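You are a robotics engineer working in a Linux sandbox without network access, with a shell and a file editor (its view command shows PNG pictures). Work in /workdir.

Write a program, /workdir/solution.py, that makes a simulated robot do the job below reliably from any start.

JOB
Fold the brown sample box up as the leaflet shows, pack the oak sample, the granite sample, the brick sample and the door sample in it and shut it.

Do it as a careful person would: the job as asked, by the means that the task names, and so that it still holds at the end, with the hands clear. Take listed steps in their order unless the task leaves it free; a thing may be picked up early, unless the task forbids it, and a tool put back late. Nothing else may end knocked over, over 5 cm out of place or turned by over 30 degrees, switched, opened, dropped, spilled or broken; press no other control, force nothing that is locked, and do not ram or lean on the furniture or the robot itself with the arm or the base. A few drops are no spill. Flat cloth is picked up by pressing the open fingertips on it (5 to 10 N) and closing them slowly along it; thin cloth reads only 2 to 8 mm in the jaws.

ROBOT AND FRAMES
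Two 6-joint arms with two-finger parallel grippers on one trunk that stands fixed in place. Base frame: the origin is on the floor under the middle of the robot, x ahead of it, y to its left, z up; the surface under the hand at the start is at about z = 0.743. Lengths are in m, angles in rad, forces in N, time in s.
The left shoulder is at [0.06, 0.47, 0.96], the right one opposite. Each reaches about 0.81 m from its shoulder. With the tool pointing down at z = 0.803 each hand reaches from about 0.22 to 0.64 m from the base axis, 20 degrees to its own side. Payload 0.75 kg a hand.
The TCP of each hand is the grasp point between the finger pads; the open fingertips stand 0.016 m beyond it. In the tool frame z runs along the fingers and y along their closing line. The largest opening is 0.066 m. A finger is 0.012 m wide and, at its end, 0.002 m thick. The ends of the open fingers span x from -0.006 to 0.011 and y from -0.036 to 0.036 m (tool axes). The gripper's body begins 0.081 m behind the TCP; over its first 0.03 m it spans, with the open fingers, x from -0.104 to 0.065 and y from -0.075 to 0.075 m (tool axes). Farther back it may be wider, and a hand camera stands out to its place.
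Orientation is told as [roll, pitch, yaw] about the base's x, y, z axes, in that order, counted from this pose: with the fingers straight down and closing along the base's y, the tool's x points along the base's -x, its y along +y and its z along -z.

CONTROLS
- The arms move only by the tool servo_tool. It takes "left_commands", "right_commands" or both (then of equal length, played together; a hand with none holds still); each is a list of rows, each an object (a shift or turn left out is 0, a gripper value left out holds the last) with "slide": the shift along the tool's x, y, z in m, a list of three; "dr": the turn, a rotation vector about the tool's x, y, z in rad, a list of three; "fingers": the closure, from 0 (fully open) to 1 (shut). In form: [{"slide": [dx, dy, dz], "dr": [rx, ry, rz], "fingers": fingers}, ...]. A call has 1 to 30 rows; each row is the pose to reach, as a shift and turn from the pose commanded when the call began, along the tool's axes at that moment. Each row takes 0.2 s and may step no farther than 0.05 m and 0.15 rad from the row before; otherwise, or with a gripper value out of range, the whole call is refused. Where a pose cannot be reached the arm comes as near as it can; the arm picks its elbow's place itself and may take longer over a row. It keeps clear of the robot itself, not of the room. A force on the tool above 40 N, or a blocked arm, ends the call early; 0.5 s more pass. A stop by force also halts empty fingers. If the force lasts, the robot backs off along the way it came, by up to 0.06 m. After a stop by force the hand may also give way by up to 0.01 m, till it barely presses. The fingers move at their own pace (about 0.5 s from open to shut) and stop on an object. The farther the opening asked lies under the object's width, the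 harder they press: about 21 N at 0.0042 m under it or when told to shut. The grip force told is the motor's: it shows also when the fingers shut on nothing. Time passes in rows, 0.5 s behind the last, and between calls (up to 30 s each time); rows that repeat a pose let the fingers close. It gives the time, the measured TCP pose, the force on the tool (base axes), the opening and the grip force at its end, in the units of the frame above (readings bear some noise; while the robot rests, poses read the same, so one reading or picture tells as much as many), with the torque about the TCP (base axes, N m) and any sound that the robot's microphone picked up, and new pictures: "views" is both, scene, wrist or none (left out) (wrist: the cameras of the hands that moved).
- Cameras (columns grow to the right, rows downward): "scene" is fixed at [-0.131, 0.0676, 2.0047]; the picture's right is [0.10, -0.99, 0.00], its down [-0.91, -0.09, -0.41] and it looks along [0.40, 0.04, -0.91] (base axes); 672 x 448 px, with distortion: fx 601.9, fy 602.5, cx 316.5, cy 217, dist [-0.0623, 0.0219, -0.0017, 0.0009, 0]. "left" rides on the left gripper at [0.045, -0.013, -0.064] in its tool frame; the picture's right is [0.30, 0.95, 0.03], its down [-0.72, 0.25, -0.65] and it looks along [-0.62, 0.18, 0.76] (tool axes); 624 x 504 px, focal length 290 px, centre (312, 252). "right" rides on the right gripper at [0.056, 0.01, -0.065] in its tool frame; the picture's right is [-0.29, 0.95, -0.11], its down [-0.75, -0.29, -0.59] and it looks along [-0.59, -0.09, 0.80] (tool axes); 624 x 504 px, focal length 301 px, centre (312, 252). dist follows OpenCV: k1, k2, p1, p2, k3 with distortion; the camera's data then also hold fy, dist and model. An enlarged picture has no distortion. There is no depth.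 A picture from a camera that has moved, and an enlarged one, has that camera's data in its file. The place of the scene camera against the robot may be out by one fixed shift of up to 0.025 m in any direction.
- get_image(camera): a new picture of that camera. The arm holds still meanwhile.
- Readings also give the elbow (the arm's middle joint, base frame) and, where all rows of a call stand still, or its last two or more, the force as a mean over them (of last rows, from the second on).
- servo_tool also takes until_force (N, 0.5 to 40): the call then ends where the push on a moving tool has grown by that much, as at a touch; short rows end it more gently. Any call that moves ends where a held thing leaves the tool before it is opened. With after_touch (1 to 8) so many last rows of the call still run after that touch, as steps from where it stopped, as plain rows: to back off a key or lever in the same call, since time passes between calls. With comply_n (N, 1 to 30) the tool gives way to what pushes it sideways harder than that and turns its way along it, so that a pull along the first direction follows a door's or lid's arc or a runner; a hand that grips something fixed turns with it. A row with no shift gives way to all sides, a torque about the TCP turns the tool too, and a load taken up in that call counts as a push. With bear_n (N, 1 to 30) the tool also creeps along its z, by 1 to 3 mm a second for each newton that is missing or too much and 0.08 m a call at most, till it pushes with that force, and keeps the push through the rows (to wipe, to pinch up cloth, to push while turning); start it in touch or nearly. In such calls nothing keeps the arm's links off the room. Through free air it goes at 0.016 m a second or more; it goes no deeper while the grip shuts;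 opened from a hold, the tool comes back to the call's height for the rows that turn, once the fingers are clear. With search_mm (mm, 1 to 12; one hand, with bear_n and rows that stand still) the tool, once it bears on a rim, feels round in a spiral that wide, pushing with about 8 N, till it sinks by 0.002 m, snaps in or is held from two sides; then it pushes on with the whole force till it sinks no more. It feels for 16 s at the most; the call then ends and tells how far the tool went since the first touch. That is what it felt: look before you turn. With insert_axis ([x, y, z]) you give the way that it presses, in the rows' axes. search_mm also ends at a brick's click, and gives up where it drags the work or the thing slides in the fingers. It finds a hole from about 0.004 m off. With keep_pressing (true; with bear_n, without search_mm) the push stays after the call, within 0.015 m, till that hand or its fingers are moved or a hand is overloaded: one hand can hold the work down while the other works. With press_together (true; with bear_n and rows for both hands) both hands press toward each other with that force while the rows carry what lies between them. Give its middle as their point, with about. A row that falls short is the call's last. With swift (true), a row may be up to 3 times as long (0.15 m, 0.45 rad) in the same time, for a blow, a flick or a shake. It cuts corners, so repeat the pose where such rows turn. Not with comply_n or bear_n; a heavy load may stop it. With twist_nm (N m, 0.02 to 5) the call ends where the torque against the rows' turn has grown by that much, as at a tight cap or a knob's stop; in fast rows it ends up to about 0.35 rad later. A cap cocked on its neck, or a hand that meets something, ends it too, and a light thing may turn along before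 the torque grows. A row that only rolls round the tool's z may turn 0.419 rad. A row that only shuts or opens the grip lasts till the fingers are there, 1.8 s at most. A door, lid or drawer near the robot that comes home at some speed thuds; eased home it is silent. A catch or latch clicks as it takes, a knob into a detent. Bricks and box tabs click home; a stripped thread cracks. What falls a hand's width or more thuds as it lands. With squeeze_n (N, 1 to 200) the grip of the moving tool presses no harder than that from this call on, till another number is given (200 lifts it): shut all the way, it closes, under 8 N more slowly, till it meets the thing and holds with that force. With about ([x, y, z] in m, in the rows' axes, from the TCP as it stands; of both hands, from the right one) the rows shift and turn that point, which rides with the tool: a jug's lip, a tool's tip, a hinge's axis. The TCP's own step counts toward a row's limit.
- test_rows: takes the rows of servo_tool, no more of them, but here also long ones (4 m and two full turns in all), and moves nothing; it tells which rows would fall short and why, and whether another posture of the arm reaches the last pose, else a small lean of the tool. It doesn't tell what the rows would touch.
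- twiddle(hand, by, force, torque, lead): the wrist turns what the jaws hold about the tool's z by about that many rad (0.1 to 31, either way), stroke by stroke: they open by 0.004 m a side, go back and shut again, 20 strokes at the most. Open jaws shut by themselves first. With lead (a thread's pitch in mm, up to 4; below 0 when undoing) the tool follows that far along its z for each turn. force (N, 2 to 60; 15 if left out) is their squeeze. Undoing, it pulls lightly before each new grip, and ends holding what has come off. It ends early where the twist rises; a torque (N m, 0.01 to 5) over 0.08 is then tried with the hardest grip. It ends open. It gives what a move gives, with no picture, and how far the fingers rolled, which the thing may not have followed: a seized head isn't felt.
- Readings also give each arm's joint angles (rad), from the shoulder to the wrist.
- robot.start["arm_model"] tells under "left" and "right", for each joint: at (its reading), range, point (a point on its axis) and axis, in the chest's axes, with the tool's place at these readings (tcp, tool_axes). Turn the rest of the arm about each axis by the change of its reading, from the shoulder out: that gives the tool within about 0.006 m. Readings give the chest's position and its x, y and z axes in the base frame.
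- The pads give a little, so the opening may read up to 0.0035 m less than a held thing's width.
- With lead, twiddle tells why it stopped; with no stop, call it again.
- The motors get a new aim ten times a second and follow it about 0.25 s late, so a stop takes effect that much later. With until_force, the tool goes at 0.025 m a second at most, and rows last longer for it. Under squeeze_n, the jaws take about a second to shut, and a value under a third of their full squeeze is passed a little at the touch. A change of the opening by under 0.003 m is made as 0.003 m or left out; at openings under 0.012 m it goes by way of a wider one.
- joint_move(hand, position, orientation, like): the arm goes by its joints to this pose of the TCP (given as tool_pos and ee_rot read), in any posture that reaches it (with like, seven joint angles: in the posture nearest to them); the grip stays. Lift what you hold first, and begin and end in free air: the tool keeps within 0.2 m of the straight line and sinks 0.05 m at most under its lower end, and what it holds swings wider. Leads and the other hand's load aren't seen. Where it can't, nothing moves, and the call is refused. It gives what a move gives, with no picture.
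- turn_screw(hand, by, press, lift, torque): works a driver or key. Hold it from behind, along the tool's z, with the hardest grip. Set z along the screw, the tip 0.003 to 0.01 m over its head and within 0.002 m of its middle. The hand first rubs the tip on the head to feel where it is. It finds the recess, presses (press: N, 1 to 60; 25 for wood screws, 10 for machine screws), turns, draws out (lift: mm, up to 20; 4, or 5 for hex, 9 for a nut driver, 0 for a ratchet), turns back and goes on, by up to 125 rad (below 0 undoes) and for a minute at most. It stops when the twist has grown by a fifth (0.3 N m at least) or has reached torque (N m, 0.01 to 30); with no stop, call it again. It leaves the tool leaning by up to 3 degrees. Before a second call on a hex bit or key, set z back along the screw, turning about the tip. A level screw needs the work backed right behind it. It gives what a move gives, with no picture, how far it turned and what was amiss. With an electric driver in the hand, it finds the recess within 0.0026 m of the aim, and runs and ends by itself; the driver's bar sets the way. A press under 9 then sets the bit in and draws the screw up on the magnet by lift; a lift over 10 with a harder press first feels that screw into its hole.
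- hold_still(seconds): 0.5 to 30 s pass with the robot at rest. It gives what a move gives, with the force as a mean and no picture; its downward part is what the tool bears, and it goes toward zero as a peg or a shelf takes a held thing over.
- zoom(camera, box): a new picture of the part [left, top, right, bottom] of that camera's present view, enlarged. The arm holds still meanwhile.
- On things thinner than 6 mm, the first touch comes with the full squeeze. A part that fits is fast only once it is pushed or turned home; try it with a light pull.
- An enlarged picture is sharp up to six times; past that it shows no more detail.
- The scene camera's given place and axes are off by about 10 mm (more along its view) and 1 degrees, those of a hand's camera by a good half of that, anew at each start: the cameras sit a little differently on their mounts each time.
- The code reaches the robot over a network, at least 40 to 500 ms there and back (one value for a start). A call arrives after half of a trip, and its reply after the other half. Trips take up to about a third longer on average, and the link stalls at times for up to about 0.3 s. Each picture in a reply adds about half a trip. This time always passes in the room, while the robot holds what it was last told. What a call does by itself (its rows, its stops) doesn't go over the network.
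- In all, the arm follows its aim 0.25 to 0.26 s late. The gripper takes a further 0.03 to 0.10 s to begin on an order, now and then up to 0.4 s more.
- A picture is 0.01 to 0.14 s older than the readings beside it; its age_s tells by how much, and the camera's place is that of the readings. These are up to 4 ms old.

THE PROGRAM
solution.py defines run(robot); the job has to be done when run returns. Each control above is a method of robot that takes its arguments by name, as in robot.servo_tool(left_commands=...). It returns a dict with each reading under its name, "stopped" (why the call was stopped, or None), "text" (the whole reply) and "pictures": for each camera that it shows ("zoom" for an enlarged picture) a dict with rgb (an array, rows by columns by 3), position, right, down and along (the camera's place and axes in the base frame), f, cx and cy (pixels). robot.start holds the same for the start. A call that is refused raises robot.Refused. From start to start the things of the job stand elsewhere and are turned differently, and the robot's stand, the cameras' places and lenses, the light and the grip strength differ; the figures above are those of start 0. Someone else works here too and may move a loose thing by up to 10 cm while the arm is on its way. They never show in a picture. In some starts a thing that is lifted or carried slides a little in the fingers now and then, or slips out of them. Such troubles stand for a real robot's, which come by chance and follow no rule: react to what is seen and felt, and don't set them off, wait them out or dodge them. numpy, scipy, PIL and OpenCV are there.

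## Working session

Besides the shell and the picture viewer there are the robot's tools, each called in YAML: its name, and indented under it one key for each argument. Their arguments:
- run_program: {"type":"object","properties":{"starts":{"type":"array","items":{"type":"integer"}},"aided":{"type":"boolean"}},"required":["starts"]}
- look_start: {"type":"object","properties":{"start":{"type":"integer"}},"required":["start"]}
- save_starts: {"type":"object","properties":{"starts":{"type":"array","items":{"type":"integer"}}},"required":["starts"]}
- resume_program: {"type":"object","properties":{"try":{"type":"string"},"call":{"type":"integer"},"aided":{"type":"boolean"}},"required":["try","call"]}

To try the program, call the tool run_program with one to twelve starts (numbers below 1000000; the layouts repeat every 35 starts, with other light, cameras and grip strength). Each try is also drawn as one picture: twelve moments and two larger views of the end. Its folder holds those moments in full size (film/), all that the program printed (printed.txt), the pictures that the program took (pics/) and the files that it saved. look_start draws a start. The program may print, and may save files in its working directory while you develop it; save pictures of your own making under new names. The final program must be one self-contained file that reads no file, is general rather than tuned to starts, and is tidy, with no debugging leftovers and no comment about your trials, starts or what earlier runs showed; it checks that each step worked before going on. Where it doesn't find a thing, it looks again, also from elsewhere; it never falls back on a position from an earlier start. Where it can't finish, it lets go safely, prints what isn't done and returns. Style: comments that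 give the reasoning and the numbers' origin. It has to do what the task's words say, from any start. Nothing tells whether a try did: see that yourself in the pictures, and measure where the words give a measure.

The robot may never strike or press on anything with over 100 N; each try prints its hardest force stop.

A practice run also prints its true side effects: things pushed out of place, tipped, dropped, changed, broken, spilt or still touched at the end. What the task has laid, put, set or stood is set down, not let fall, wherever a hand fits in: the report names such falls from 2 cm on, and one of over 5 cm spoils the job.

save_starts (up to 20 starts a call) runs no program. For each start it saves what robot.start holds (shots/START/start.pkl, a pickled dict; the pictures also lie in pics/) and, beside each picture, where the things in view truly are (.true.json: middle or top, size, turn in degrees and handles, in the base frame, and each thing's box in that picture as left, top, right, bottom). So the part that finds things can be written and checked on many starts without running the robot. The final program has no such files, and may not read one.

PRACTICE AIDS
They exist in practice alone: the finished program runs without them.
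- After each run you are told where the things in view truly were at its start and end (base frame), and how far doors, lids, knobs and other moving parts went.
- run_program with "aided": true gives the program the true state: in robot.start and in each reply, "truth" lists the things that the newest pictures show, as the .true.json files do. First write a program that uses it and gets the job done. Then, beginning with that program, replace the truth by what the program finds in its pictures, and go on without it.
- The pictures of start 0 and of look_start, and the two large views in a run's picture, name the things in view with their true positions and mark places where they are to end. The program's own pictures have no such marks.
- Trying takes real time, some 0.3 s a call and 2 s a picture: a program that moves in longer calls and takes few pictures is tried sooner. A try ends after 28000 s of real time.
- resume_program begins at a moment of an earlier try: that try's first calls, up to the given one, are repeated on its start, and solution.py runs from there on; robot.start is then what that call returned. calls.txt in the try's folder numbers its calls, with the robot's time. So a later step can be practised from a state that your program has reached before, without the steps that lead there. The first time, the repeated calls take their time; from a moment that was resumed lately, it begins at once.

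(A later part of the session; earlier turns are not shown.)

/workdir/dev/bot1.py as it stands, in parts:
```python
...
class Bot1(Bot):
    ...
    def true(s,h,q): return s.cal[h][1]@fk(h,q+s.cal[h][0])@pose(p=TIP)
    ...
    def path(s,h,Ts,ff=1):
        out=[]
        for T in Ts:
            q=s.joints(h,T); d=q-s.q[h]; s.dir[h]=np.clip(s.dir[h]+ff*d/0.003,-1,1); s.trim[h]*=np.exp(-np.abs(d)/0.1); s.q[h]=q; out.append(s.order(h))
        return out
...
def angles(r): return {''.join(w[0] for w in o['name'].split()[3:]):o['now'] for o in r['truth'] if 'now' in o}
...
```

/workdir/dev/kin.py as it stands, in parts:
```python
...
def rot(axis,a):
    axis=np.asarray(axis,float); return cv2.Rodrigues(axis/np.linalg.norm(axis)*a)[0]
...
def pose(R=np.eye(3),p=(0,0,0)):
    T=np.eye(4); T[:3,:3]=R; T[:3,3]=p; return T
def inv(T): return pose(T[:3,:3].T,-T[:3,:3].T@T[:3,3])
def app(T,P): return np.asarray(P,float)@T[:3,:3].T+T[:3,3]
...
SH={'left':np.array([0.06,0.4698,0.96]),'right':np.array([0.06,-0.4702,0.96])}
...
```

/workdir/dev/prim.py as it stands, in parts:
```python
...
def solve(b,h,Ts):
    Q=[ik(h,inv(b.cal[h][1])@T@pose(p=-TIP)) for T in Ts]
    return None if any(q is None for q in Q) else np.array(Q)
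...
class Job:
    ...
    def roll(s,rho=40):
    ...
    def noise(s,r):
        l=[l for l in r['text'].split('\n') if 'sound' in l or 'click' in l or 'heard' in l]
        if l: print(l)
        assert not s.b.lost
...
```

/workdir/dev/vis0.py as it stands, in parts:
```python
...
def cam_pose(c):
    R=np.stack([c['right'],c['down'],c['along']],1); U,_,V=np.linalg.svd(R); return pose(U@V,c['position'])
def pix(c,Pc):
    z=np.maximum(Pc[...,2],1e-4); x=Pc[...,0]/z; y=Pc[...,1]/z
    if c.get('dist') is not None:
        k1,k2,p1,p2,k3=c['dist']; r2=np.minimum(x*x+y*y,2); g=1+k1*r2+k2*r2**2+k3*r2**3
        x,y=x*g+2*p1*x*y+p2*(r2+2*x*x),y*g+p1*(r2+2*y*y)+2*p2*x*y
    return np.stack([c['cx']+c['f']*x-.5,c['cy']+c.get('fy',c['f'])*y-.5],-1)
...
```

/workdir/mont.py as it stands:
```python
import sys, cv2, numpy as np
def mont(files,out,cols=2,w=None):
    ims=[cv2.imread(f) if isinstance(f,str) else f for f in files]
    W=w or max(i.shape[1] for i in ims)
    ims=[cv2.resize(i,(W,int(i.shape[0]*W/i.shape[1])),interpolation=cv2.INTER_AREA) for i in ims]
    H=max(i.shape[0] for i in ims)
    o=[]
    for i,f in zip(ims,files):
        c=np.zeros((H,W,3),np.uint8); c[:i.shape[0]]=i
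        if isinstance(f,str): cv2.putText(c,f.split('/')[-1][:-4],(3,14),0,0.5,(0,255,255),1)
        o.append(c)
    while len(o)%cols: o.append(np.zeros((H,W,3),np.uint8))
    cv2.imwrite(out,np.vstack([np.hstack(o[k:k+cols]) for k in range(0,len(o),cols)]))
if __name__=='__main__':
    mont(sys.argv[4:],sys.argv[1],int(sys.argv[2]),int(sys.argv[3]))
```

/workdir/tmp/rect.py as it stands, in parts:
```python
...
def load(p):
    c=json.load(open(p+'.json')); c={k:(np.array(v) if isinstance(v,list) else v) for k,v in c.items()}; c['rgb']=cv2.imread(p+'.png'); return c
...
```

View /workdir/tmp/a.png

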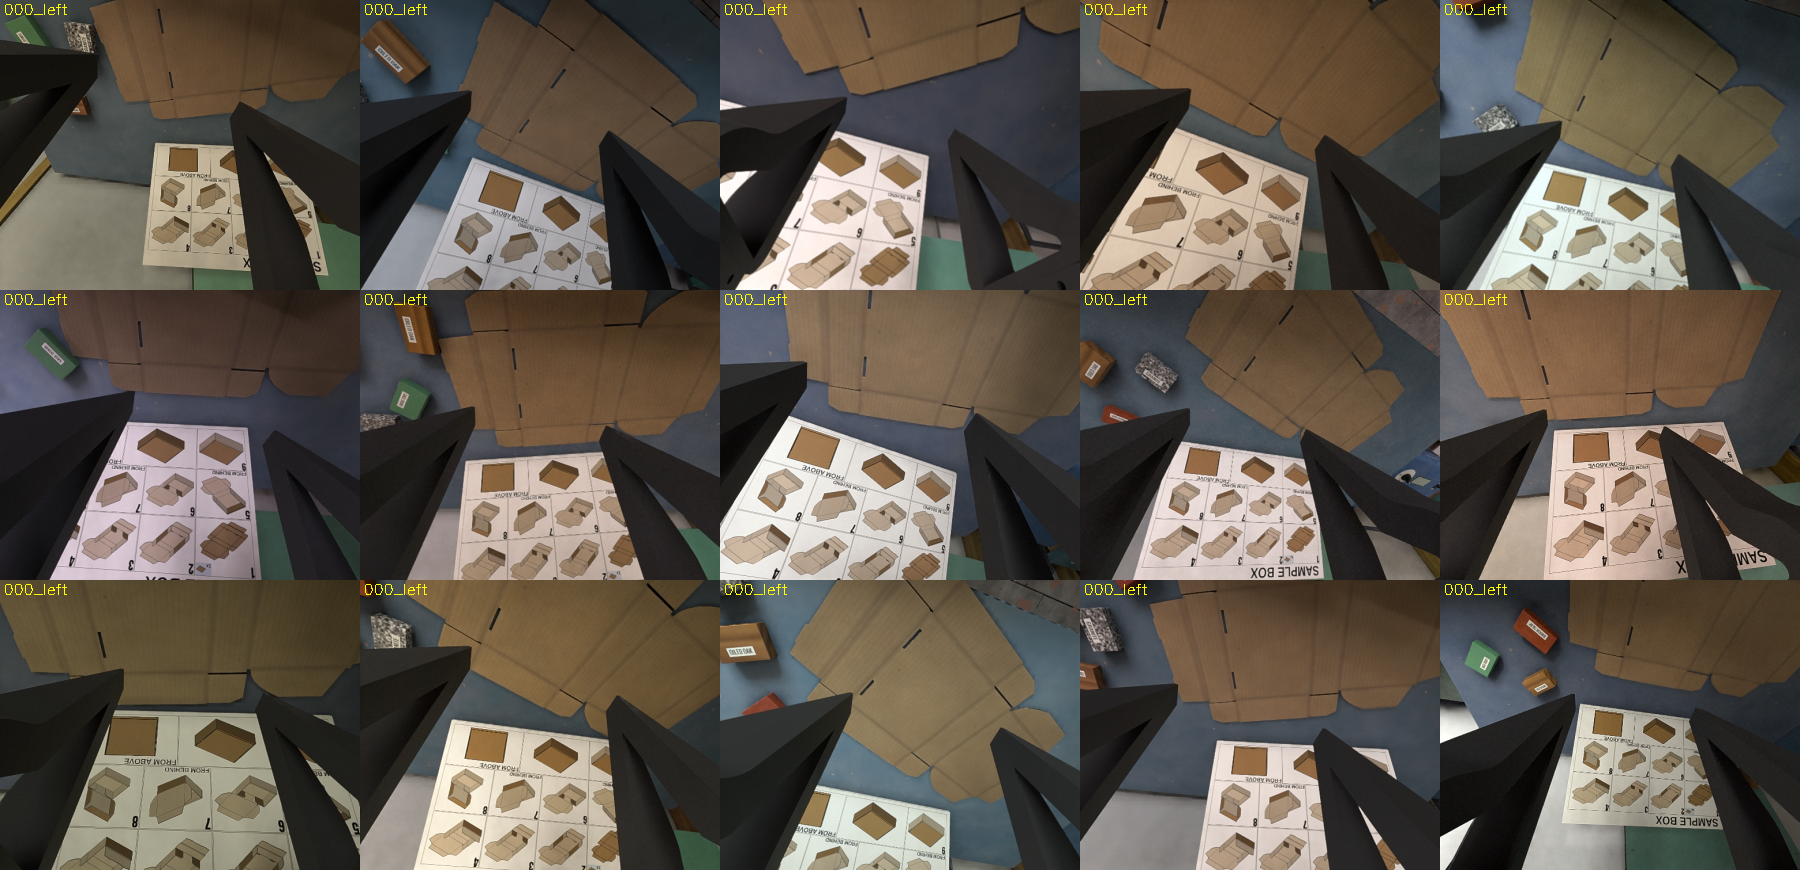

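```bash
cd /workdir && python3 - <<'EOF'
import sys; sys.path[:0]=['dev','.']
from vis0 import *
from scipy.optimize import least_squares
for i in range(20):
    T={}
    for c in ('left','right','scene'):
        for o in json.load(open(f'shots/{i}/pics/000_{c}.true.json'))['things']: T[o['name']]=o
    s=pickle.load(open(f'shots/{i}/start.pkl','rb'))
    b=T['brown sample box']; z=b['foot_top_z'][0]
    S=[o for n,o in T.items() if n.endswith('sample')]
    out=[]
    for cn,c in s['pictures'].items():
        g=c['rgb'].min(-1); m=(g>0.68*np.percentile(g,97)).astype(np.uint8); m=cv2.morphologyEx(m,cv2.MORPH_CLOSE,np.ones((3,3)))
        for k in cv2.findContours(m,0,1)[0]:
            q=cv2.approxPolyDP(k,4,True)[:,0].astype(float)
            if len(q)==4 and cv2.contourArea(k)>8000 and q.min()>1 and (q.max(0)<np.array(g.shape[::-1])-2).all():
                def res(x,q): 
                    P=np.array([[0,-.5*x[3],0],[0,.5*x[3],0],[x[4],.5*x[3],x[5]],[x[4],-.5*x[3],x[5]]]); return (pix(c,app(inv(cam_pose(c))@pose(rot(Z,x[2]),[x[0],x[1],z]),P))-q).ravel()
                r=min((least_squares(res,[.6,.3,0,.4,.2,.25],args=(np.roll(q[::d],j,0),)) for j in range(4) for d in (1,-1)),key=lambda r:r.cost+1e3*(abs(r.x[2])>.8 or r.x[3:].min()<0))
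                out+=[cn,np.round(r.x,3),round(r.cost)]
    print(i,b['centre'][:2],b['yaw'],'S',*['%.0f/%.0f%s'%(*[100*np.hypot(*(np.array(o['centre'])-SH[h])[:2]) for h in SH],'T' if o['tilt'] else '') for o in S],np.round(s['left_tool_pos'],2),*out)
print([n for n in T if 'box' not in n]); print({k:v for k,v in s['pictures']['left'].items() if k!='rgb'}); print(s['arm_model']['left'])
EOF
```

```text
0 [0.335, 0.189] 25.0 S 72/63 61/55 70/36 70/49 [0.32 0.15 1.06]
1 [0.473, 0.166] -17.0 S 70/51 84/52 74/39 75/64 [0.34 0.08 0.97]
2 [0.338, 0.257] 30.0 S 67/39 57/50 67/55 76/62 [0.45 0.28 0.98]
3 [0.36, 0.281] -15.0 S 72/45 57/51 62/40 63/66 [0.38 0.32 0.98]
4 [0.412, 0.201] -10.0 S 81/56 70/65 60/49 74/38 [0.38 0.18 1.  ]
5 [0.272, 0.373] 15.0 S 40/60 63/63 53/57 46/74 [0.31 0.4  1.  ]
6 [0.388, 0.204] 12.0 S 57/52 77/57 71/44 67/57 [0.32 0.15 1.03]
7 [0.439, 0.31] 7.0 S 64/54 62/40 57/51 78/61 [0.41 0.27 1.03]
8 [0.358, 0.203] -26.0 S 75/48 65/55 79/58 63/40 [0.34 0.09 1.04]
9 [0.374, 0.169] 12.0 S 68/55 64/47 76/41 82/63 [0.32 0.15 1.06]
10 [0.423, 0.291] 9.0 S 46/59 60/59 69/83 69/65 [0.43 0.32 1.01]
11 [0.407, 0.134] 0.0 S 79/69 79/44 69/46 84/52 [0.38 0.16 0.97]
12 [0.375, 0.388] 13.0 S 52/56 58/72 54/66 65/65 [0.39 0.44 0.97]
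13 [0.398, 0.283] -17.0 S 64/45 61/68 60/59 69/62 [0.37 0.26 1.01]
14 [0.447, 0.251] -31.0 S 61/57 59/51 67/66 77/53 [0.37 0.2  1.01]
15 [0.459, 0.227] 1.0 S 77/51 79/60 62/39 65/51 [0.33 0.13 1.05]
16 [0.362, 0.254] 22.0 S 73/59 62/56 52/54 70/50 [0.35 0.23 1.06]
17 [0.347, 0.178] 23.0 S 64/55 84/64 61/47 70/44 [0.38 0.17 0.98]
18 [0.289, 0.169] -8.0 S 71/52 65/35 63/46 78/41 [0.28 0.08 1.06]
19 [0.381, 0.346] 7.0 S 67/61 75/56 49/55 54/59 [0.4  0.34 1.05]
['oak sample', 'granite sample', 'brick sample', 'door sample']
{'position': array([0.3453, 0.3201, 1.1233]), 'right': array([-0.1559,  0.9875,  0.0237]), 'down': array([0.7878, 0.1098, 0.606 ]), 'along': array([ 0.5958,  0.1131, -0.7952]), 'f': 347.9, 'cx': 312.0, 'cy': 252.0, 'age_s': 0.03}
{'at': [0.36512, 0.02618, 0.0, 1.55893, 0.00122, 1.57202, 0.36355], 'range': [[-3.05433, 3.05433], [-1.81514, 1.22173], [0.0, 0.0], [0.03491, 3.10669], [-3.05433, 3.05433], [-1.8326, 2.19911], [-3.05433, 3.05433]], 'point': [[0.06, 0.47, -0.0481], [0.06, 0.47, 0.0], [0.06, 0.47, 0.0], [0.1229, 0.4459, 0.2983], [0.3097, 0.3745, 0.2955], [0.4031, 0.3388, 0.2941], [0.4016, 0.3393, 0.1893]], 'axis': [[0.0, 0.0, -1.0], [0.357, 0.9341, 0.0], [0.0, 0.0, 0.0], [0.357, 0.9341, 0.0], [-0.934, 0.357, 0.0142], [0.357, 0.9341, -0.0011], [0.0148, -0.0044, 0.9999]], 'slides': [False, False, False, False, False, False, False], 'tcp': [0.4002, 0.3397, 0.0944], 'tool_axes': [[-0.9999, 0.0007, 0.014], [0.0008, 1.0, 0.0044], [-0.014, 0.0044, -0.9999]]}
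```

```bash
cd /workdir && python3 mont.py tmp/a.png 3 672 $(for i in 0 3 16 5 10 18; do echo shots/$i/pics/000_scene.png; done)
```

```text
(no output)
```

View /workdir/tmp/a.png

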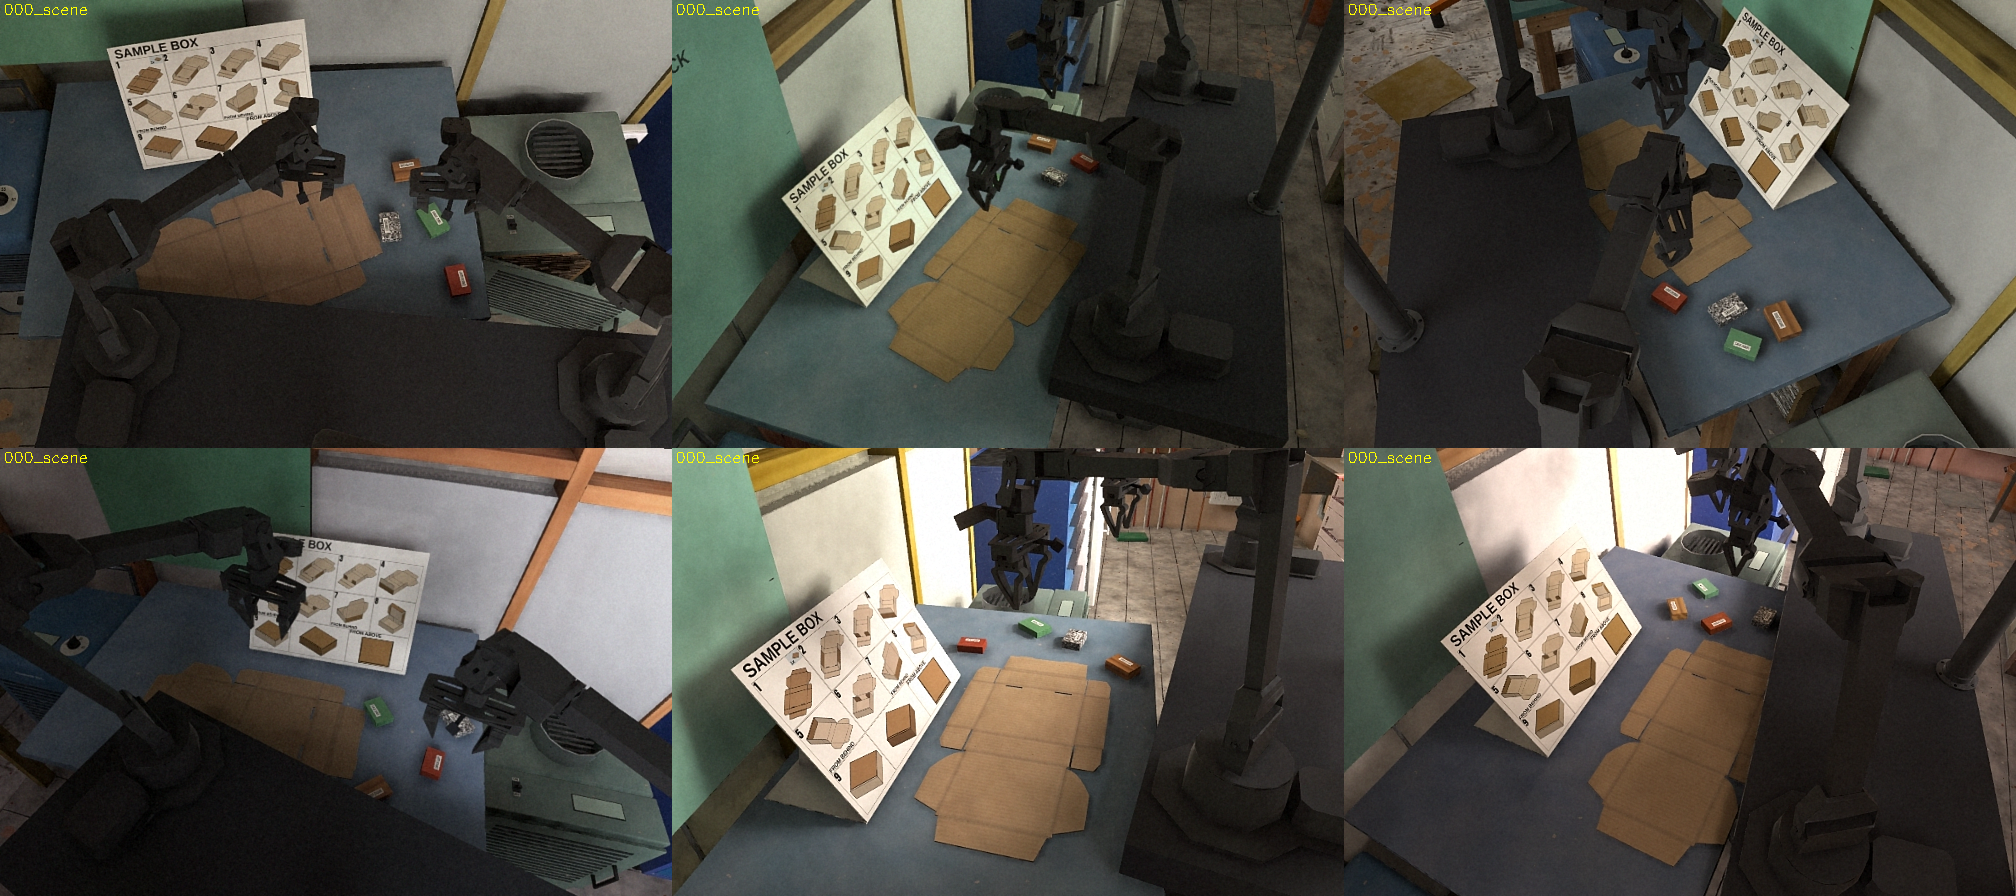

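```bash
mkdir -p /workdir/src && cd /workdir && cat > src/p1_geometry.py <<'EOF'
"""Fold the brown mailer box, pack the four samples in it and shut it.

The left hand does all the folding, in the leaflet's order, and packs; the right hand only brings over the
samples that lie beyond the left one's reach.  Before each step the box is measured anew, by fitting a hinged
model of it to pictures of the hand camera, and is slid to where the arm has room for that step.  After each
step it is measured again, and the step is repeated if it has not worked.

Lengths are in mm and forces in N.  Joint angles are in rad, all other angles in degrees.  A pose is a 4 x 4
matrix; a hand's pose is that of the middle between its fingertips.
"""
import re
from collections import namedtuple
from itertools import product

import cv2
import numpy as np
from numpy.linalg import inv, norm
from scipy import ndimage
from scipy.optimize import least_squares
from scipy.spatial.transform import Rotation


class Setback(Exception):
    """A step went wrong in a way that a new look and a new try may put right."""


class GiveUp(Exception):
    """The job cannot go on."""


# ---------------------------------------------------------------------------------------------------- geometry

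X, Y, Z = np.eye(3)


def sin(degrees):
    return np.sin(np.radians(degrees))


def cos(degrees):
    return np.cos(np.radians(degrees))


def heading(v):
    return np.degrees(np.arctan2(v[1], v[0]))


def unit(v):
    return v / np.maximum(norm(v, axis=-1, keepdims=True), 1e-12)


def polar(radius, angle, aside=0.0):
    """The 2D point at this radius and angle, set aside toward the smaller angles."""
    return np.array([radius * cos(angle) + aside * sin(angle), radius * sin(angle) - aside * cos(angle)])


def pose(axes, point):
    T = np.eye(4)
    T[:3, :3], T[:3, 3] = axes, point
    return T


def shift(by):
    return pose(np.eye(3), by)


def raised(T, by):
    return shift(by * Z) @ T


def rotation(vector):
    return cv2.Rodrigues(np.array(vector, float))[0]


def turn(axis, angle, through=(0, 0, 0)):
    R = rotation(axis * np.radians(angle))
    return pose(R, through - R @ through)


def nudge(v):
    """The pose of a shift v[:3] and a rotation vector v[3:] (rad)."""
    return pose(rotation(v[3:6]), v[:3])


def lying(places, z):
    """Poses on a level surface from rows of (x, y, yaw)."""
    x, y, yaw = np.moveaxis(np.asarray(places, float), -1, 0)
    T = np.zeros(x.shape + (4, 4)) + np.eye(4)
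    T[..., 0, 0], T[..., 0, 1], T[..., 1, 0], T[..., 1, 1] = cos(yaw), -sin(yaw), sin(yaw), cos(yaw)
    T[..., 0, 3], T[..., 1, 3], T[..., 2, 3] = x, y, z
    return T


def moved(T, points):
    """Points (n x 3) under a pose or a stack of poses, or one point under one pose."""
    points = np.asarray(points, float)
    if points.ndim == 1:
        return T[:3, :3] @ points + T[:3, 3]
    return points @ np.swapaxes(T[..., :3, :3], -1, -2) + T[..., None, :3, 3]


def grid(*axes):
    return np.stack(np.meshgrid(*axes, indexing="ij"), -1).reshape(-1, len(axes)).astype(float)


def hand_pose(point, along=-Z, closing=Y):
    along = unit(np.asarray(along, float))
    closing = unit(closing - along * np.dot(closing, along))
    return pose(np.column_stack([np.cross(closing, along), closing, along]), point)


def straight(A, B, step, swing):
    """Poses from just after A to B, at most step (mm) and swing (degrees) apart."""
    D = inv(A) @ B
    v = np.r_[D[:3, 3], Rotation.from_matrix(D[:3, :3]).as_rotvec()]
    n = int(max(norm(v[:3]) / step, np.degrees(norm(v[3:])) / swing)) + 1
    return [A @ nudge(v * k / n) for k in range(1, n + 1)]
EOF
cat > src/p2_arm.py <<'EOF'
# -------------------------------------------------------------------------------------------------------- arms

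# Link lengths and joint ranges as robot.start["arm_model"] tells them.  The joints are counted here as waist,
# shoulder, elbow, forearm roll, wrist pitch and wrist roll, all zero with the forearm and the hand level.
SHOULDER = {"left": np.array([60, 469.8, 960]), "right": np.array([60, -470.2, 960])}
UPPER_ARM, FOREARM, HAND = np.array([59.55, 0, 300]), 300.0, 215.74
TIP_BEYOND_TCP, WIDEST = 16.0, 66.0
LOWEST = np.array([-3.054, -1.815, -1.536, -3.054, -1.832, -3.054])
HIGHEST = np.array([3.054, 1.221, 1.536, 3.054, 2.199, 3.054])
HAND_LEVEL = np.array([[0, 0, 1.0], [0, 1, 0], [-1, 0, 0]])
HAND_DOWN = np.diag([-1.0, 1, -1])
# How the soft joints follow, from commands compared with readings: their stiffness (N m/rad), their droop under
# the arm's weight (rad/N m) and the lag that friction leaves (rad, the shoulder's growing with its load).
STIFFNESS = np.array([43, 265, 227, 78, 37, 10.4])
DROOP = np.array([0, 2.3, 2.1, 0, 3, 0]) / 1e3
FRICTION, FRICTION_BY_LOAD = np.array([3, 4, 8.5, 3, 4, 3]) / 1e3, np.array([0, 1.25, 0, 0, 0, 0]) / 1e3

# One point of a hand's way: its pose, its opening (None: as it is) and how hard it is to press down.
Way = namedtuple("Way", "pose width press", defaults=(None, 0.0))


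def chain(side, q):
    """The hand's pose, and a point on each joint's axis and that axis."""
    waist = rotation(Z * q[0])
    upper = waist @ rotation(Y * q[1])
    fore = upper @ rotation(Y * q[2]) @ rotation(X * q[3])
    hand = fore @ rotation(Y * q[4]) @ rotation(X * q[5])
    shoulder = SHOULDER[side]
    elbow = shoulder + upper @ UPPER_ARM
    wrist = elbow + FOREARM * fore[:, 0]
    return (pose(hand @ HAND_LEVEL, wrist + HAND * hand[:, 0]),
            np.array([shoulder, shoulder, elbow, wrist, wrist, wrist]),
            np.array([Z, waist[:, 1], waist[:, 1], fore[:, 0], fore[:, 1], hand[:, 0]]))


def posture(side, T):
    """Joint angles for a pose or a stack of poses, elbow up.  Out of reach, the arm comes out stretched."""
    wrist = T[..., :3, 3] - HAND * T[..., :3, 2] - SHOULDER[side]
    upper, kink = norm(UPPER_ARM), np.arctan2(UPPER_ARM[0], UPPER_ARM[2])
    far = np.clip(norm(wrist, axis=-1), 50, upper + FOREARM - 1)
    waist = np.arctan2(wrist[..., 1], wrist[..., 0])
    shoulder = (np.arctan2(norm(wrist[..., :2], axis=-1), wrist[..., 2]) - kink
                - np.arccos((upper ** 2 + far ** 2 - FOREARM ** 2) / (2 * upper * far)))
    elbow = np.pi / 2 + kink - np.arccos((upper ** 2 + FOREARM ** 2 - far ** 2) / (2 * upper * FOREARM))
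    fore = Rotation.from_euler("ZY", np.stack([waist, shoulder + elbow], -1).reshape(-1, 2)).inv().as_matrix()
    M = fore.reshape(waist.shape + (3, 3)) @ T[..., :3, :3] @ HAND_LEVEL.T
    return np.stack([waist, shoulder, elbow, np.arctan2(M[..., 1, 0], -M[..., 2, 0]),
                     np.arccos(np.clip(M[..., 0, 0], -1, 1)), np.arctan2(M[..., 0, 1], M[..., 0, 2])], -1)


def loads(side, q):
    """Joint torques (N m) from the arm's own weight, and from one newton pulling the fingertips down."""
    T, points, axes = chain(side, q)

    def per_newton(at, last_joint):
        return (np.cross(at - points, -Z) * axes).sum(1) * (np.arange(6) <= last_joint) / 1e3

    # Weights (N) and their places, estimated from the size of the links.
    weights = [(7.75, points[1] + 0.7 * (points[2] - points[1]), 1),
               (7.16, points[2] + 0.62 * (points[3] - points[2]), 2),
               (1.13, points[3] + 47 * T[:3, 2], 4), (8.34, points[3] + 110 * T[:3, 2] - 12 * T[:3, 0], 5)]
    return sum(w * per_newton(at, joint) for w, at, joint in weights), per_newton(T[:3, 3], 5)


def camera_pose(picture):
    axes = np.column_stack([picture["right"], picture["down"], picture["along"]])
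    return pose(Rotation.from_matrix(axes).as_matrix(), 1e3 * np.array(picture["position"]))


class Arm:
    """One arm, moved in true poses: what the readings miss and what the soft joints lose is made up for."""

    # The error of the readings is told by each joint's offset (rad) and bend under load (rad/N m), and by the
    # camera's shift and turn on its mount.  These are their likely sizes, from the robot's description.
    ERROR_SIZE = np.r_[[0.03, 0.03, 0.03, 0.08, 0.05, 0.05], [0.003] * 6, [5.0] * 3, [0.01] * 3]

    def __init__(self, robot, side):
        self.robot, self.side, self.reply = robot, side, robot.start
        self.error = np.zeros(18)
        self.mount = inv(self.read()) @ camera_pose(robot.start["pictures"][side])
        self.heard, self.squeeze = "", 200
        self.restart(known=False)

    def restart(self, known):
        """Go on from where the arm is.  Rows count from the commanded pose, which no reading tells."""
        self.command, self.command_known = self.read(), known
        self.q, self.drift, self.trim = posture(self.side, self.command), np.zeros(6), np.zeros(6)

    def reading(self, name):
        return np.array(self.reply[f"{self.side}_{name}"])

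    def read(self):
        axes = Rotation.from_euler("xyz", self.reading("ee_rot")).as_matrix() @ HAND_DOWN
        return pose(axes, 1e3 * self.reading("tool_pos")) @ shift(TIP_BEYOND_TCP * Z)

    def opening(self):
        return 1e3 * float(self.reading("opening"))

    def true(self, q):
        return chain(self.side, q + self.error[:6] + self.error[6:12] * loads(self.side, q)[0])[0]

    def joints(self, T):
        q = posture(self.side, T) - self.error[:6]
        return np.clip(q - self.error[6:12] * loads(self.side, q)[0], LOWEST + 0.03, HIGHEST - 0.03)

    def at(self):
        return self.true(posture(self.side, self.read()))

    def aim(self):
        return self.true(self.q)

    def camera(self, q):
        return self.true(q) @ self.mount @ nudge(self.error[12:])

    def order(self, press=0.0):
        """The pose to command so that the joints come to rest at self.q and the hand presses down."""
        weight, lever = loads(self.side, self.q)
        lag = (FRICTION + FRICTION_BY_LOAD * abs(weight)) * self.drift
        return chain(self.side, self.q - DROOP * weight + lag + self.trim + press * lever / STIFFNESS)[0]

    def follow(self, ways, pace=25.0, planted=False, holding=False, **options):
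        """Move through the ways, pace mm a row at most.  A planted hand stands on the table and hardly
        moves, so its joints' friction is not made up for, save that of the shoulder, which presses."""
        rows, last, here = [], self.command, self.aim()
        for way in ways:
            for T in straight(here, way.pose, pace, 5.5):
                q = self.joints(T)
                # Friction swings round within about 3 mrad; a trim holds only near where it was found.
                self.drift = np.eye(6)[1] if planted else np.clip(self.drift + (q - self.q) / 0.003, -1, 1)
                self.trim *= 0 if planted else np.exp(-abs(q - self.q) / 0.1)
                self.q = q
                rows += [(C, way.width) for C in straight(last, self.order(way.press), pace + 4, 8)]
                last = rows[-1][0]
            here = way.pose
        self.play(rows, holding, **options)

    def play(self, rows, holding=False, **options):
        while rows:
            batch, back = [], inv(self.command)
            for C, width in rows[:30]:
                D = back @ C
                batch.append({"slide": (D[:3, 3] / 1e3).tolist(),
                              "dr": Rotation.from_matrix(D[:3, :3]).as_rotvec().tolist()})
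                if width is not None:
                    batch[-1]["fingers"] = float(np.clip(1 - width / WIDEST, 0, 1))
            self.reply = self.robot.servo_tool(**{self.side + "_commands": batch}, squeeze_n=self.squeeze,
                                               **options)
            self.heard += " ".join(re.findall(r"heard:.*", self.reply["text"]))
            stopped = self.reply["stopped"]
            if stopped:
                self.command = self.read()
                if holding or "held thing left" not in stopped:
                    self.restart(known=True)
                    raise Setback(stopped)
                # Card that slides out of the fingers is part of several folds: go on from that row.
                rows = rows[min(int(re.search(r"row (\d+)", stopped)[1]), len(rows) - 1):]
                rows[:1] = [(C, rows[0][1]) for C in straight(self.command, rows[0][0], 30, 8)]
            elif "out of reach" in self.reply["text"]:
                self.restart(known=False)
                raise Setback("a pose was out of reach")
            else:
                self.command, rows = rows[len(batch) - 1][0], rows[30:]

    def move(self, T, width=None, press=0.0, **options):
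        self.follow([Way(T, width, press)], **options)

    def fingers(self, width):
        self.play([(self.command, width)] * 3)

    def settle(self, within=1.5):
        """Take out what friction has left between the aim and the readings."""
        for _ in range(4):
            if norm(self.at()[:3, 3] - self.aim()[:3, 3]) < within:
                break
            short = self.q - posture(self.side, self.read())
            off = abs(short) > 0.0015
            same_way = short * self.drift > 0.9 * abs(short)
            self.trim = np.where(off, np.where(same_way, self.trim + short, 0), self.trim)
            self.drift = np.where(off, np.sign(short), self.drift)
            self.play([(self.order(), None)] * 2)

    def travel(self, T, height, width=None, holding=False):
        """Go up to at least this height, across and down to T."""
        A, B = (raised(P, max(0, height - P[2, 3])) for P in (self.aim(), T))
        if not self.command_known:
            # A move by the joints names its pose outright, so the commanded pose is known from then on.
            self.move(A)
            tcp = self.command @ shift(-TIP_BEYOND_TCP * Z)
            self.reply = self.robot.joint_move(
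                hand=self.side, position=(tcp[:3, 3] / 1e3).tolist(),
                orientation=Rotation.from_matrix(tcp[:3, :3] @ HAND_DOWN).as_euler("xyz").tolist())
            self.command_known = True
        # The hand turns as evenly moving joints would turn it, which keeps the wrist within its ranges.
        qa, qb = self.joints(A), self.joints(B)
        n = int(max(abs(qb - qa).sum() / 0.2, norm(B[:3, 3] - A[:3, 3]) / 24)) + 2
        across = [pose(self.true(q)[:3, :3], p)
                  for q, p in zip(np.linspace(qa, qb, n), np.linspace(A[:3, 3], B[:3, 3], n))]
        self.follow([Way(A)] + [Way(P, width) for P in across[1:] + [T]], holding=holding)
EOF
cat > src/p3_things.py <<'EOF'
# ------------------------------------------------------------------------------------------------------ things

CARD = 3.0
Panel = namedtuple("Panel", "parent crease width pieces")


def die_cut():
    """The blank as measured in enlarged pictures.  Its frame lies under the middle of the bottom, with y toward
    the lid and x toward the side that is farther from the robot.  A crease's frame has x across the panel and z
    out of its inner face; a panel is made of convex pieces, each given by the corners of both its faces."""
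    panels = {}

    def add(name, parent, at, outward, width, *pieces):
        solids = [np.array([(x, y, z) for x, y in piece for z in (0, CARD)], float) for piece in pieces]
        panels[name] = Panel(parent, lying([*at, heading(outward)], CARD / 2), width, solids)

    def mirrored(half, m=-1):
        return [(m * x, y) for x, y in half]

    def whole(*half):
        return list(half) + mirrored(half)

    tab = [(36, -196), (38, -199), (69, -199), (71, -196)]
    add("bottom", None, (0, 0), X, 0, whole((96.5, -81.5), (96.5, 81.5)))
    add("front wall", "bottom", (0, -81.5), -Y, 55, whole((96.5, -81.5), (98.3, -87), (98.3, -136.5)))
    add("wall top", "front wall", (0, -136.5), -Y, 7, whole((94, -136.5), (94, -143.5)))
    add("inner wall", "wall top", (0, -143.5), -Y, 52.5, whole((94, -143.5), (91, -196)), tab, mirrored(tab))
    add("back wall", "bottom", (0, 81.5), Y, 55.1, whole((96.5, 81.5), (97, 136.6)))
    add("lid", "back wall", (0, 136.6), Y, 152, whole((92, 136.6), (92, 288.5)))
    add("tuck", "lid", (0, 288.5), Y, 45.9, whole((87.5, 288.5), (76, 334.4)))
    for side, m in (("far", 1), ("near", -1)):
        add(f"{side} side", "bottom", (m * 96.5, 0), m * X, 55.5,
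            mirrored([(96.5, -78.3), (152, -78.3), (152, 78.3), (96.5, 78.3)], m))
        add(f"{side} front ear", f"{side} side", (m * 125, -78.3), -Y, 59.9,
            mirrored([(100, -78.3), (100, -138.2), (140, -138.2), (150, -118.2), (150, -78.3)], m))
        add(f"{side} back ear", f"{side} side", (m * 125, 78.3), Y, 58.5,
            mirrored([(100, 78.3), (100, 136.8), (140, 136.8), (150, 116.8), (150, 78.3)], m))
        add(f"{side} wing", "lid", (m * 91.5, 228), m * X, 47.9,
            mirrored([(91.5, 142), (102, 143.6), (111.4, 149.9), (120.4, 160), (130.1, 174.5), (139.4, 192.8),
                      (139.4, 262.8), (91.5, 281.2)], m))
    return panels


PANELS = die_cut()
CREASES = list(PANELS)[1:]
# The leaflet on its stand, measured in the scene pictures: half its width, and how far its top edge lies behind
# and above its foot.
LEAFLET_HALF, LEAFLET_BACK, LEAFLET_UP = 210.0, 185.0, 265.0


class Thing:
    """Something on the table.  Its values are x, y and yaw, then whatever else its shape depends on."""

    def __init__(self, values, z):
        self.values, self.z = np.array(values, float), z

    @property
    def pose(self):
        return lying(self.values[:3], self.z)

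    def changed(self, values):
        return type(self)(values, self.z)


class Box(Thing):
    """The box, with the angle of each crease; box[name] is that angle."""

    def __getitem__(self, name):
        return self.values[3 + CREASES.index(name)]

    def __setitem__(self, name, angle):
        self.values[3 + CREASES.index(name)] = angle

    def folded(self, angles):
        other = self.changed(self.values)
        for name, angle in angles.items():
            other[name] = angle
        return other

    def frames(self):
        frames = {"bottom": np.eye(4)}
        for name, angle in zip(CREASES, self.values[3:]):
            panel = PANELS[name]
            frames[name] = frames[panel.parent] @ turn(panel.crease[:3, 1], -angle, panel.crease[:3, 3])
        return frames

    def crease(self, name):
        """The frame of a panel's crease in the box's frame, as it lies on the panel's parent."""
        return self.frames()[PANELS[name].parent] @ PANELS[name].crease

    def solids(self):
        return [moved(F, piece) for name, F in self.frames().items() for piece in PANELS[name].pieces]


class Sample(Thing):
    """A sample, with its length, width and thickness."""

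    USUAL = (68.0, 45.0, 20.5)

    def solids(self):
        return [grid((-0.5, 0.5), (-0.5, 0.5), (0, 1)) * self.values[3:]]


class Leaflet(Thing):
    """The leaflet; its frame lies in the middle of its foot, with x pointing under it."""

    def solids(self):
        return [np.array([(x, y, z) for x, z in ((0, 0), (LEAFLET_BACK, LEAFLET_UP))
                          for y in (-LEAFLET_HALF, LEAFLET_HALF)])]
EOF
cat > src/p4_vision.py <<'EOF'
# ------------------------------------------------------------------------------------------------------ vision

# One open finger in the hand's frame, with some margin, as it shows in the hand cameras.
FINGER = np.array([(x, y, z) for half, thick, z in ((10, 5, 3), (29, 22, -60))
                   for x in (-half, half) for y in (-2.5, thick)], float)
# The robot's platform, from the pictures and from where the robot refuses to go: front edge, top and underside.
PLATFORM_FRONT, PLATFORM_TOP, PLATFORM_UNDER = 173.0, 837.0, 785.0


class View:
    """A picture and where it was taken.  `evidence` tells for each pixel whether it shows the thing sought (1),
    something else (-1) or nothing of use (0)."""

    def __init__(self, picture, eye):
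        self.lens = {key: value for key, value in picture.items() if key != "rgb"}
        self.eye = eye
        # The added 6 grey levels keep the colour of nearly black pixels from being noise.
        self.rgb = cv2.GaussianBlur(np.asarray(picture["rgb"], np.float32), (0, 0), 0.7) + 6
        self.clear = np.pad(np.ones(np.subtract(self.rgb.shape[:2], 4), np.float32), 2)
        self.evidence = np.zeros_like(self.clear)

    def pixels(self, points):
        P = (points - self.eye[:3, 3]) @ self.eye[:3, :3]
        x, y = (P[..., k] / np.maximum(P[..., 2], 3) for k in (0, 1))
        if self.lens.get("dist") is not None:
            k1, k2, p1, p2, k3 = self.lens["dist"]
            r = np.minimum(x * x + y * y, 2)
            gain = 1 + r * (k1 + r * (k2 + r * k3))
            x, y = x * gain + 2 * p1 * x * y + p2 * (r + 2 * x * x), y * gain + p1 * (r + 2 * y * y) + 2 * p2 * x * y
        f = self.lens["f"]
        return np.stack([self.lens["cx"] + f * x, self.lens["cy"] + self.lens.get("fy", f) * y], -1) - 0.5

    def value(self, image, points):
        """An image's values where the points show; its border stands for everything beyond it."""
        uv = np.clip(self.pixels(points) + 0.5, 0, np.array(image.shape[1::-1]) - 1).astype(int)
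        return image[uv[..., 1], uv[..., 0]]

    def hide(self, solid):
        cv2.fillConvexPoly(self.clear, cv2.convexHull(self.pixels(solid).astype(np.int32)), 0)

    def rays(self):
        """The direction in which each pixel looks, distortion aside."""
        rows, columns = np.indices(self.clear.shape) + 0.5
        return np.dstack([columns - self.lens["cx"], rows - self.lens["cy"],
                          np.full(rows.shape, self.lens["f"])]) @ self.eye[:3, :3].T

    def hide_platform(self):
        rays = self.rays()
        reach = (PLATFORM_TOP - self.eye[2, 3]) / np.minimum(rays[..., 2], -1e-3)
        self.clear[self.eye[0, 3] + reach * rays[..., 0] < PLATFORM_FRONT] = 0

    def seek_card(self, box):
        """Card is told by how much redder than blue it is.  The colour cast differs between cameras, but the
        table always lies about 0.3 below the card, which is the warmest large thing around the box's place."""
        warmth = (self.rgb[..., 0] - self.rgb[..., 2]) / self.rgb.sum(-1)
        around = moved(box.pose, grid(range(-140, 141, 10), range(-140, 281, 10), [CARD]))
        seen = self.value(warmth, around)[self.value(self.clear, around) > 0]
        card = np.percentile(seen, 85) if len(seen) else 1.0
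        self.evidence = np.clip((warmth - card + 0.16) / 0.09, -1, 1) * self.clear


class Outline:
    """Points on the outline that a thing shows to a camera, each bound to the edge on which it lies."""

    def __init__(self, view, thing, spacing):
        solids, eye = thing.solids(), moved(inv(thing.pose), view.eye[:3, 3])
        corners = np.concatenate(solids)
        # The thing is cast from the camera on the table, which works for corners behind the lens as well.
        cast = eye[:2] + (corners[:, :2] - eye[:2]) * (eye[2] / np.maximum(eye[2] - corners[:, 2:], 5))
        covered, first, found = np.zeros((1600, 1600), np.uint8), 0, []
        for solid in solids:
            hull = first + cv2.convexHull(cast[first:first + len(solid)].astype(np.float32), returnPoints=False)[:, 0]
            cv2.fillConvexPoly(covered, np.round(cast[hull] + 800).astype(np.int32), 1)
            for a, b in zip(hull, np.roll(hull, -1)):
                n = int(min(norm(corners[b] - corners[a]), norm(cast[b] - cast[a])) / spacing + 0.3)
                found += [(a, b, (k + 0.5) / n) for k in range(n)]
            first += len(solid)
        a, b, share = np.array(found).T
        a, b, share = a.astype(int), b.astype(int), share[:, None]
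        outward = unit(cast[b] - cast[a]) @ [[0, -1], [1, 0]]
        free = np.ones(len(a), bool)
        for gap in (1.8, 5):  # The slits between panels are narrower than 5 mm and do not count.
            x, y = np.clip(cast[a] + share * (cast[b] - cast[a]) + gap * outward + 800.5, 0, 1599).astype(int).T
            free &= covered[y, x] == 0
        self.a, self.b, self.share = a[free], b[free], share[free]
        self.outward = np.pad(outward[free], ((0, 0), (0, 1)))

    def points(self, thing):
        corners = np.concatenate(thing.solids())
        return corners[self.a] + self.share * (corners[self.b] - corners[self.a])


def match(views, thing, places, margin):
    """For each place, the length of outline that has the thing inside and none of it outside, at this margin,
    less the length of which that is not so."""
    total = np.zeros(len(places))
    for view in views:
        outline = Outline(view, thing, 1.5 * margin)
        points, step = outline.points(thing), margin * outline.outward
        for k in range(0, len(places), 2000):
            T = lying(places[k:k + 2000], thing.z)
            inside, outside = (view.value(view.evidence, moved(T, points + d)) for d in (-step, step))
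            total[k:k + 2000] += 1.5 * margin * np.minimum(inside, -outside).sum(1)
    return total


def search(views, thing, reach, swing, step, turn_step):
    """The thing at its best place within reach (mm) and swing (degrees) of its present one."""
    def both_ways(most, by):
        return by * np.arange(-round(most / by), round(most / by) + 1)

    places = thing.values[:3] + grid(both_ways(reach, step), both_ways(reach, step), both_ways(swing, turn_step))
    return thing.changed(np.r_[places[match(views, thing, places, step).argmax()], thing.values[3:]])


def edges_near(view, points, outward, reach):
    """Where the evidence falls off within reach (pixels) of each outline point: the pixel, the edge's normal, and
    whether the point is in sight and whether an edge was found."""
    at = view.pixels(points)
    along = unit(view.pixels(points + 0.1 * np.cross(Z, outward)) - at)
    normal = view.pixels(points + 0.1 * outward) - at
    normal = unit(normal - along * (normal * along).sum(1, keepdims=True))
    steps = np.arange(-reach - 3, reach + 3.1, 0.5)
    line = at[:, None] + steps[:, None] * normal[:, None]
    profile, clear = (ndimage.map_coordinates(image, [line[..., 1], line[..., 0]], order=1)
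                      for image in (view.evidence, view.clear))
    fall = np.minimum(profile[:, :-12], -profile[:, 12:])
    crosses = (profile[:, 6:-6] > 0) & (profile[:, 7:-5] <= 0)
    best = (fall * crosses * (1 - 0.5 * (steps[6:-6] / reach) ** 2)).argmax(1)
    each = np.arange(len(best))
    before, after = profile[each, best + 6], profile[each, best + 7]
    offset = steps[best + 6] + 0.5 * np.clip(before / np.maximum(before - after, 1e-6), 0, 1)
    in_sight = clear[:, len(steps) // 2 - 6:len(steps) // 2 + 7].min(1) > 0.5
    return at + offset[:, None] * normal, normal, in_sight, in_sight & ((fall * crosses)[each, best] > 0.25)


Fit = namedtuple("Fit", "thing eyes information points share")


def refine(views, thing, freedom, eye_freedom, reaches=(12, 8, 5, 3)):
    """Fit the thing's values and the cameras' poses to the edges in the pictures.  The freedoms tell how far
    each may well be off.  The result tells how many outline points, and which share of them, lie on an edge."""
    n, eyes = len(thing.values), [view.eye for view in views]
    sigma = np.maximum(np.r_[freedom, np.tile(np.repeat(eye_freedom, 3), len(views))], 1e-6)
    x = np.zeros(len(sigma))
    for reach in reaches:
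        now = thing.changed(thing.values + x[:n])
        varied = [now.changed(now.values + 0.01 * e) for e in np.eye(n)]
        slopes, misses, sighted = [], [], 0
        for k, view in enumerate(views):
            own = slice(n + 6 * k, n + 6 * k + 6)
            view.eye = eyes[k] @ nudge(x[own])
            outline = Outline(view, now, 4)
            points = moved(now.pose, outline.points(now))
            edge, normal, in_sight, found = edges_near(view, points, outline.outward @ now.pose[:3, :3].T, reach)
            at, slope = view.pixels(points), np.zeros((len(points), len(x)))
            for j, other in enumerate(varied):
                slope[:, j] = ((view.pixels(moved(other.pose, outline.points(other))) - at) * normal).sum(1) / 0.01
            for j, e in enumerate(np.eye(6)):
                view.eye = eyes[k] @ nudge(x[own] + 1e-4 * e)
                slope[:, own.start + j] = ((view.pixels(points) - at) * normal).sum(1) / 1e-4
            view.eye = eyes[k]
            slopes.append(slope[found])
            misses.append(((edge - at) * normal).sum(1)[found])
            sighted += in_sight.sum()
        J, miss, step = np.concatenate(slopes), np.concatenate(misses), np.zeros(len(x))
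        for scale in np.geomspace(reach, max(0.8, reach / 6), 6):  # Edges of other things lose their weight.
            weight = 1 / (1 + ((miss - J @ step) / scale) ** 2) ** 2
            information = J.T @ (J * weight[:, None]) + np.diag(sigma ** -2)
            step = np.linalg.solve(information, J.T @ (weight * miss) - x / sigma ** 2)
        x += step
    good = int((abs(miss - J @ step) < 1.5).sum())
    return Fit(thing.changed(thing.values + x[:n]), [eye @ nudge(v) for eye, v in zip(eyes, x[n:].reshape(-1, 6))],
               information, good, good / max(sighted, 1))
EOF
cat > build.py <<'EOF'
import glob,sys
open('/workdir/dev/sol.py','w').write('\n\n'.join(open(f).read() for f in sorted(glob.glob('/workdir/src/p*.py'))))
EOF
cat > dev/show.py <<'EOF'
import sys; sys.path[:0]=['/workdir/dev','/workdir']
from sol import *; import pickle, json, glob, time
from mont import mont
np.set_printoptions(precision=1,suppress=True,linewidth=220)
def draw(view,*things,ev=False):
    im=np.clip(view.rgb[...,::-1]*1.3,0,255).astype(np.uint8).copy()
    if ev: im=np.dstack([(127+127*view.evidence).astype(np.uint8)]*3)
    im[view.clear==0]=im[view.clear==0]//2+np.uint8([40,0,40])
    for t,col in zip(things,[(0,255,0),(0,0,255),(255,255,0),(0,255,255)]*9):
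        for u in view.pixels(moved(t.pose,Outline(view,t,4).points(t))):
            if abs(u).max()<5000: cv2.circle(im,(int(round(u[0]*8)),int(round(u[1]*8))),10,col,-1,cv2.LINE_AA,3)
    return im
def shot(i):
    T={}
    for c in ('left','right','scene'):
        for o in json.load(open(f'/workdir/shots/{i}/pics/000_{c}.true.json'))['things']: T[o['name']]=o
    b=T['brown sample box']
    return pickle.load(open(f'/workdir/shots/{i}/start.pkl','rb')),Box(np.r_[np.array(b['centre'][:2])*1e3,b['yaw'],np.zeros(14)],b['foot_top_z'][0]*1e3),T
EOF
python3 build.py; cat > tmp/t1.py <<'EOF'
from show import *
C={3:[(290,194),(195,305),(232,97),(110,198)],16:[(430,208),(345,105),(505,104),(401,8)],10:[(289,229),(195,375),(213,111),(59,217)],18:[(298,180),(204,308),(230,78),(97,192)]}
for i in range(20):
    s,B,T=shot(i); p=s['pictures']['scene']; v=View(p,camera_pose(p)); v.hide_platform(); t=time.time()
    b=Box(np.r_[380,250,0,np.zeros(14)],743); v.seek_card(b); b=search([v],b,220,45,14,4); b=search([v],b,20,6,5,1.5)
    f=refine([v],b,np.r_[20,20,5,np.zeros(14)],(8,.012)); v.eye=B.pose@inv(f.thing.pose)@f.eyes[0]; o=[]
    if i in C:
        def res(x): return (v.pixels(moved(lying(x[:3],B.z),[(0,-x[3],0),(0,x[3],0),(x[4],-x[3],x[5]),(x[4],x[3],x[5])]))-C[i]).ravel()
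        r=least_squares(res,[600,300,0,200,180,260]); o=[r.x,round(r.cost,1)]
    print(i,(f.thing.values-B.values)[:3],f.points,round(f.share,2),round(time.time()-t,1),*o)
EOF
PYTHONPATH=dev python3 tmp/t1.py
```

```text
Traceback (most recent call last):
  File "/workdir/tmp/t1.py", line 1, in <module>
    from show import *
  File "/workdir/dev/show.py", line 2, in <module>
    from sol import *; import pickle, json, glob, time
    ^^^^^^^^^^^^^^^^^
  File "/workdir/dev/sol.py", line 15, in <module>
    import cv2
ModuleNotFoundError: No module named 'cv2'
```

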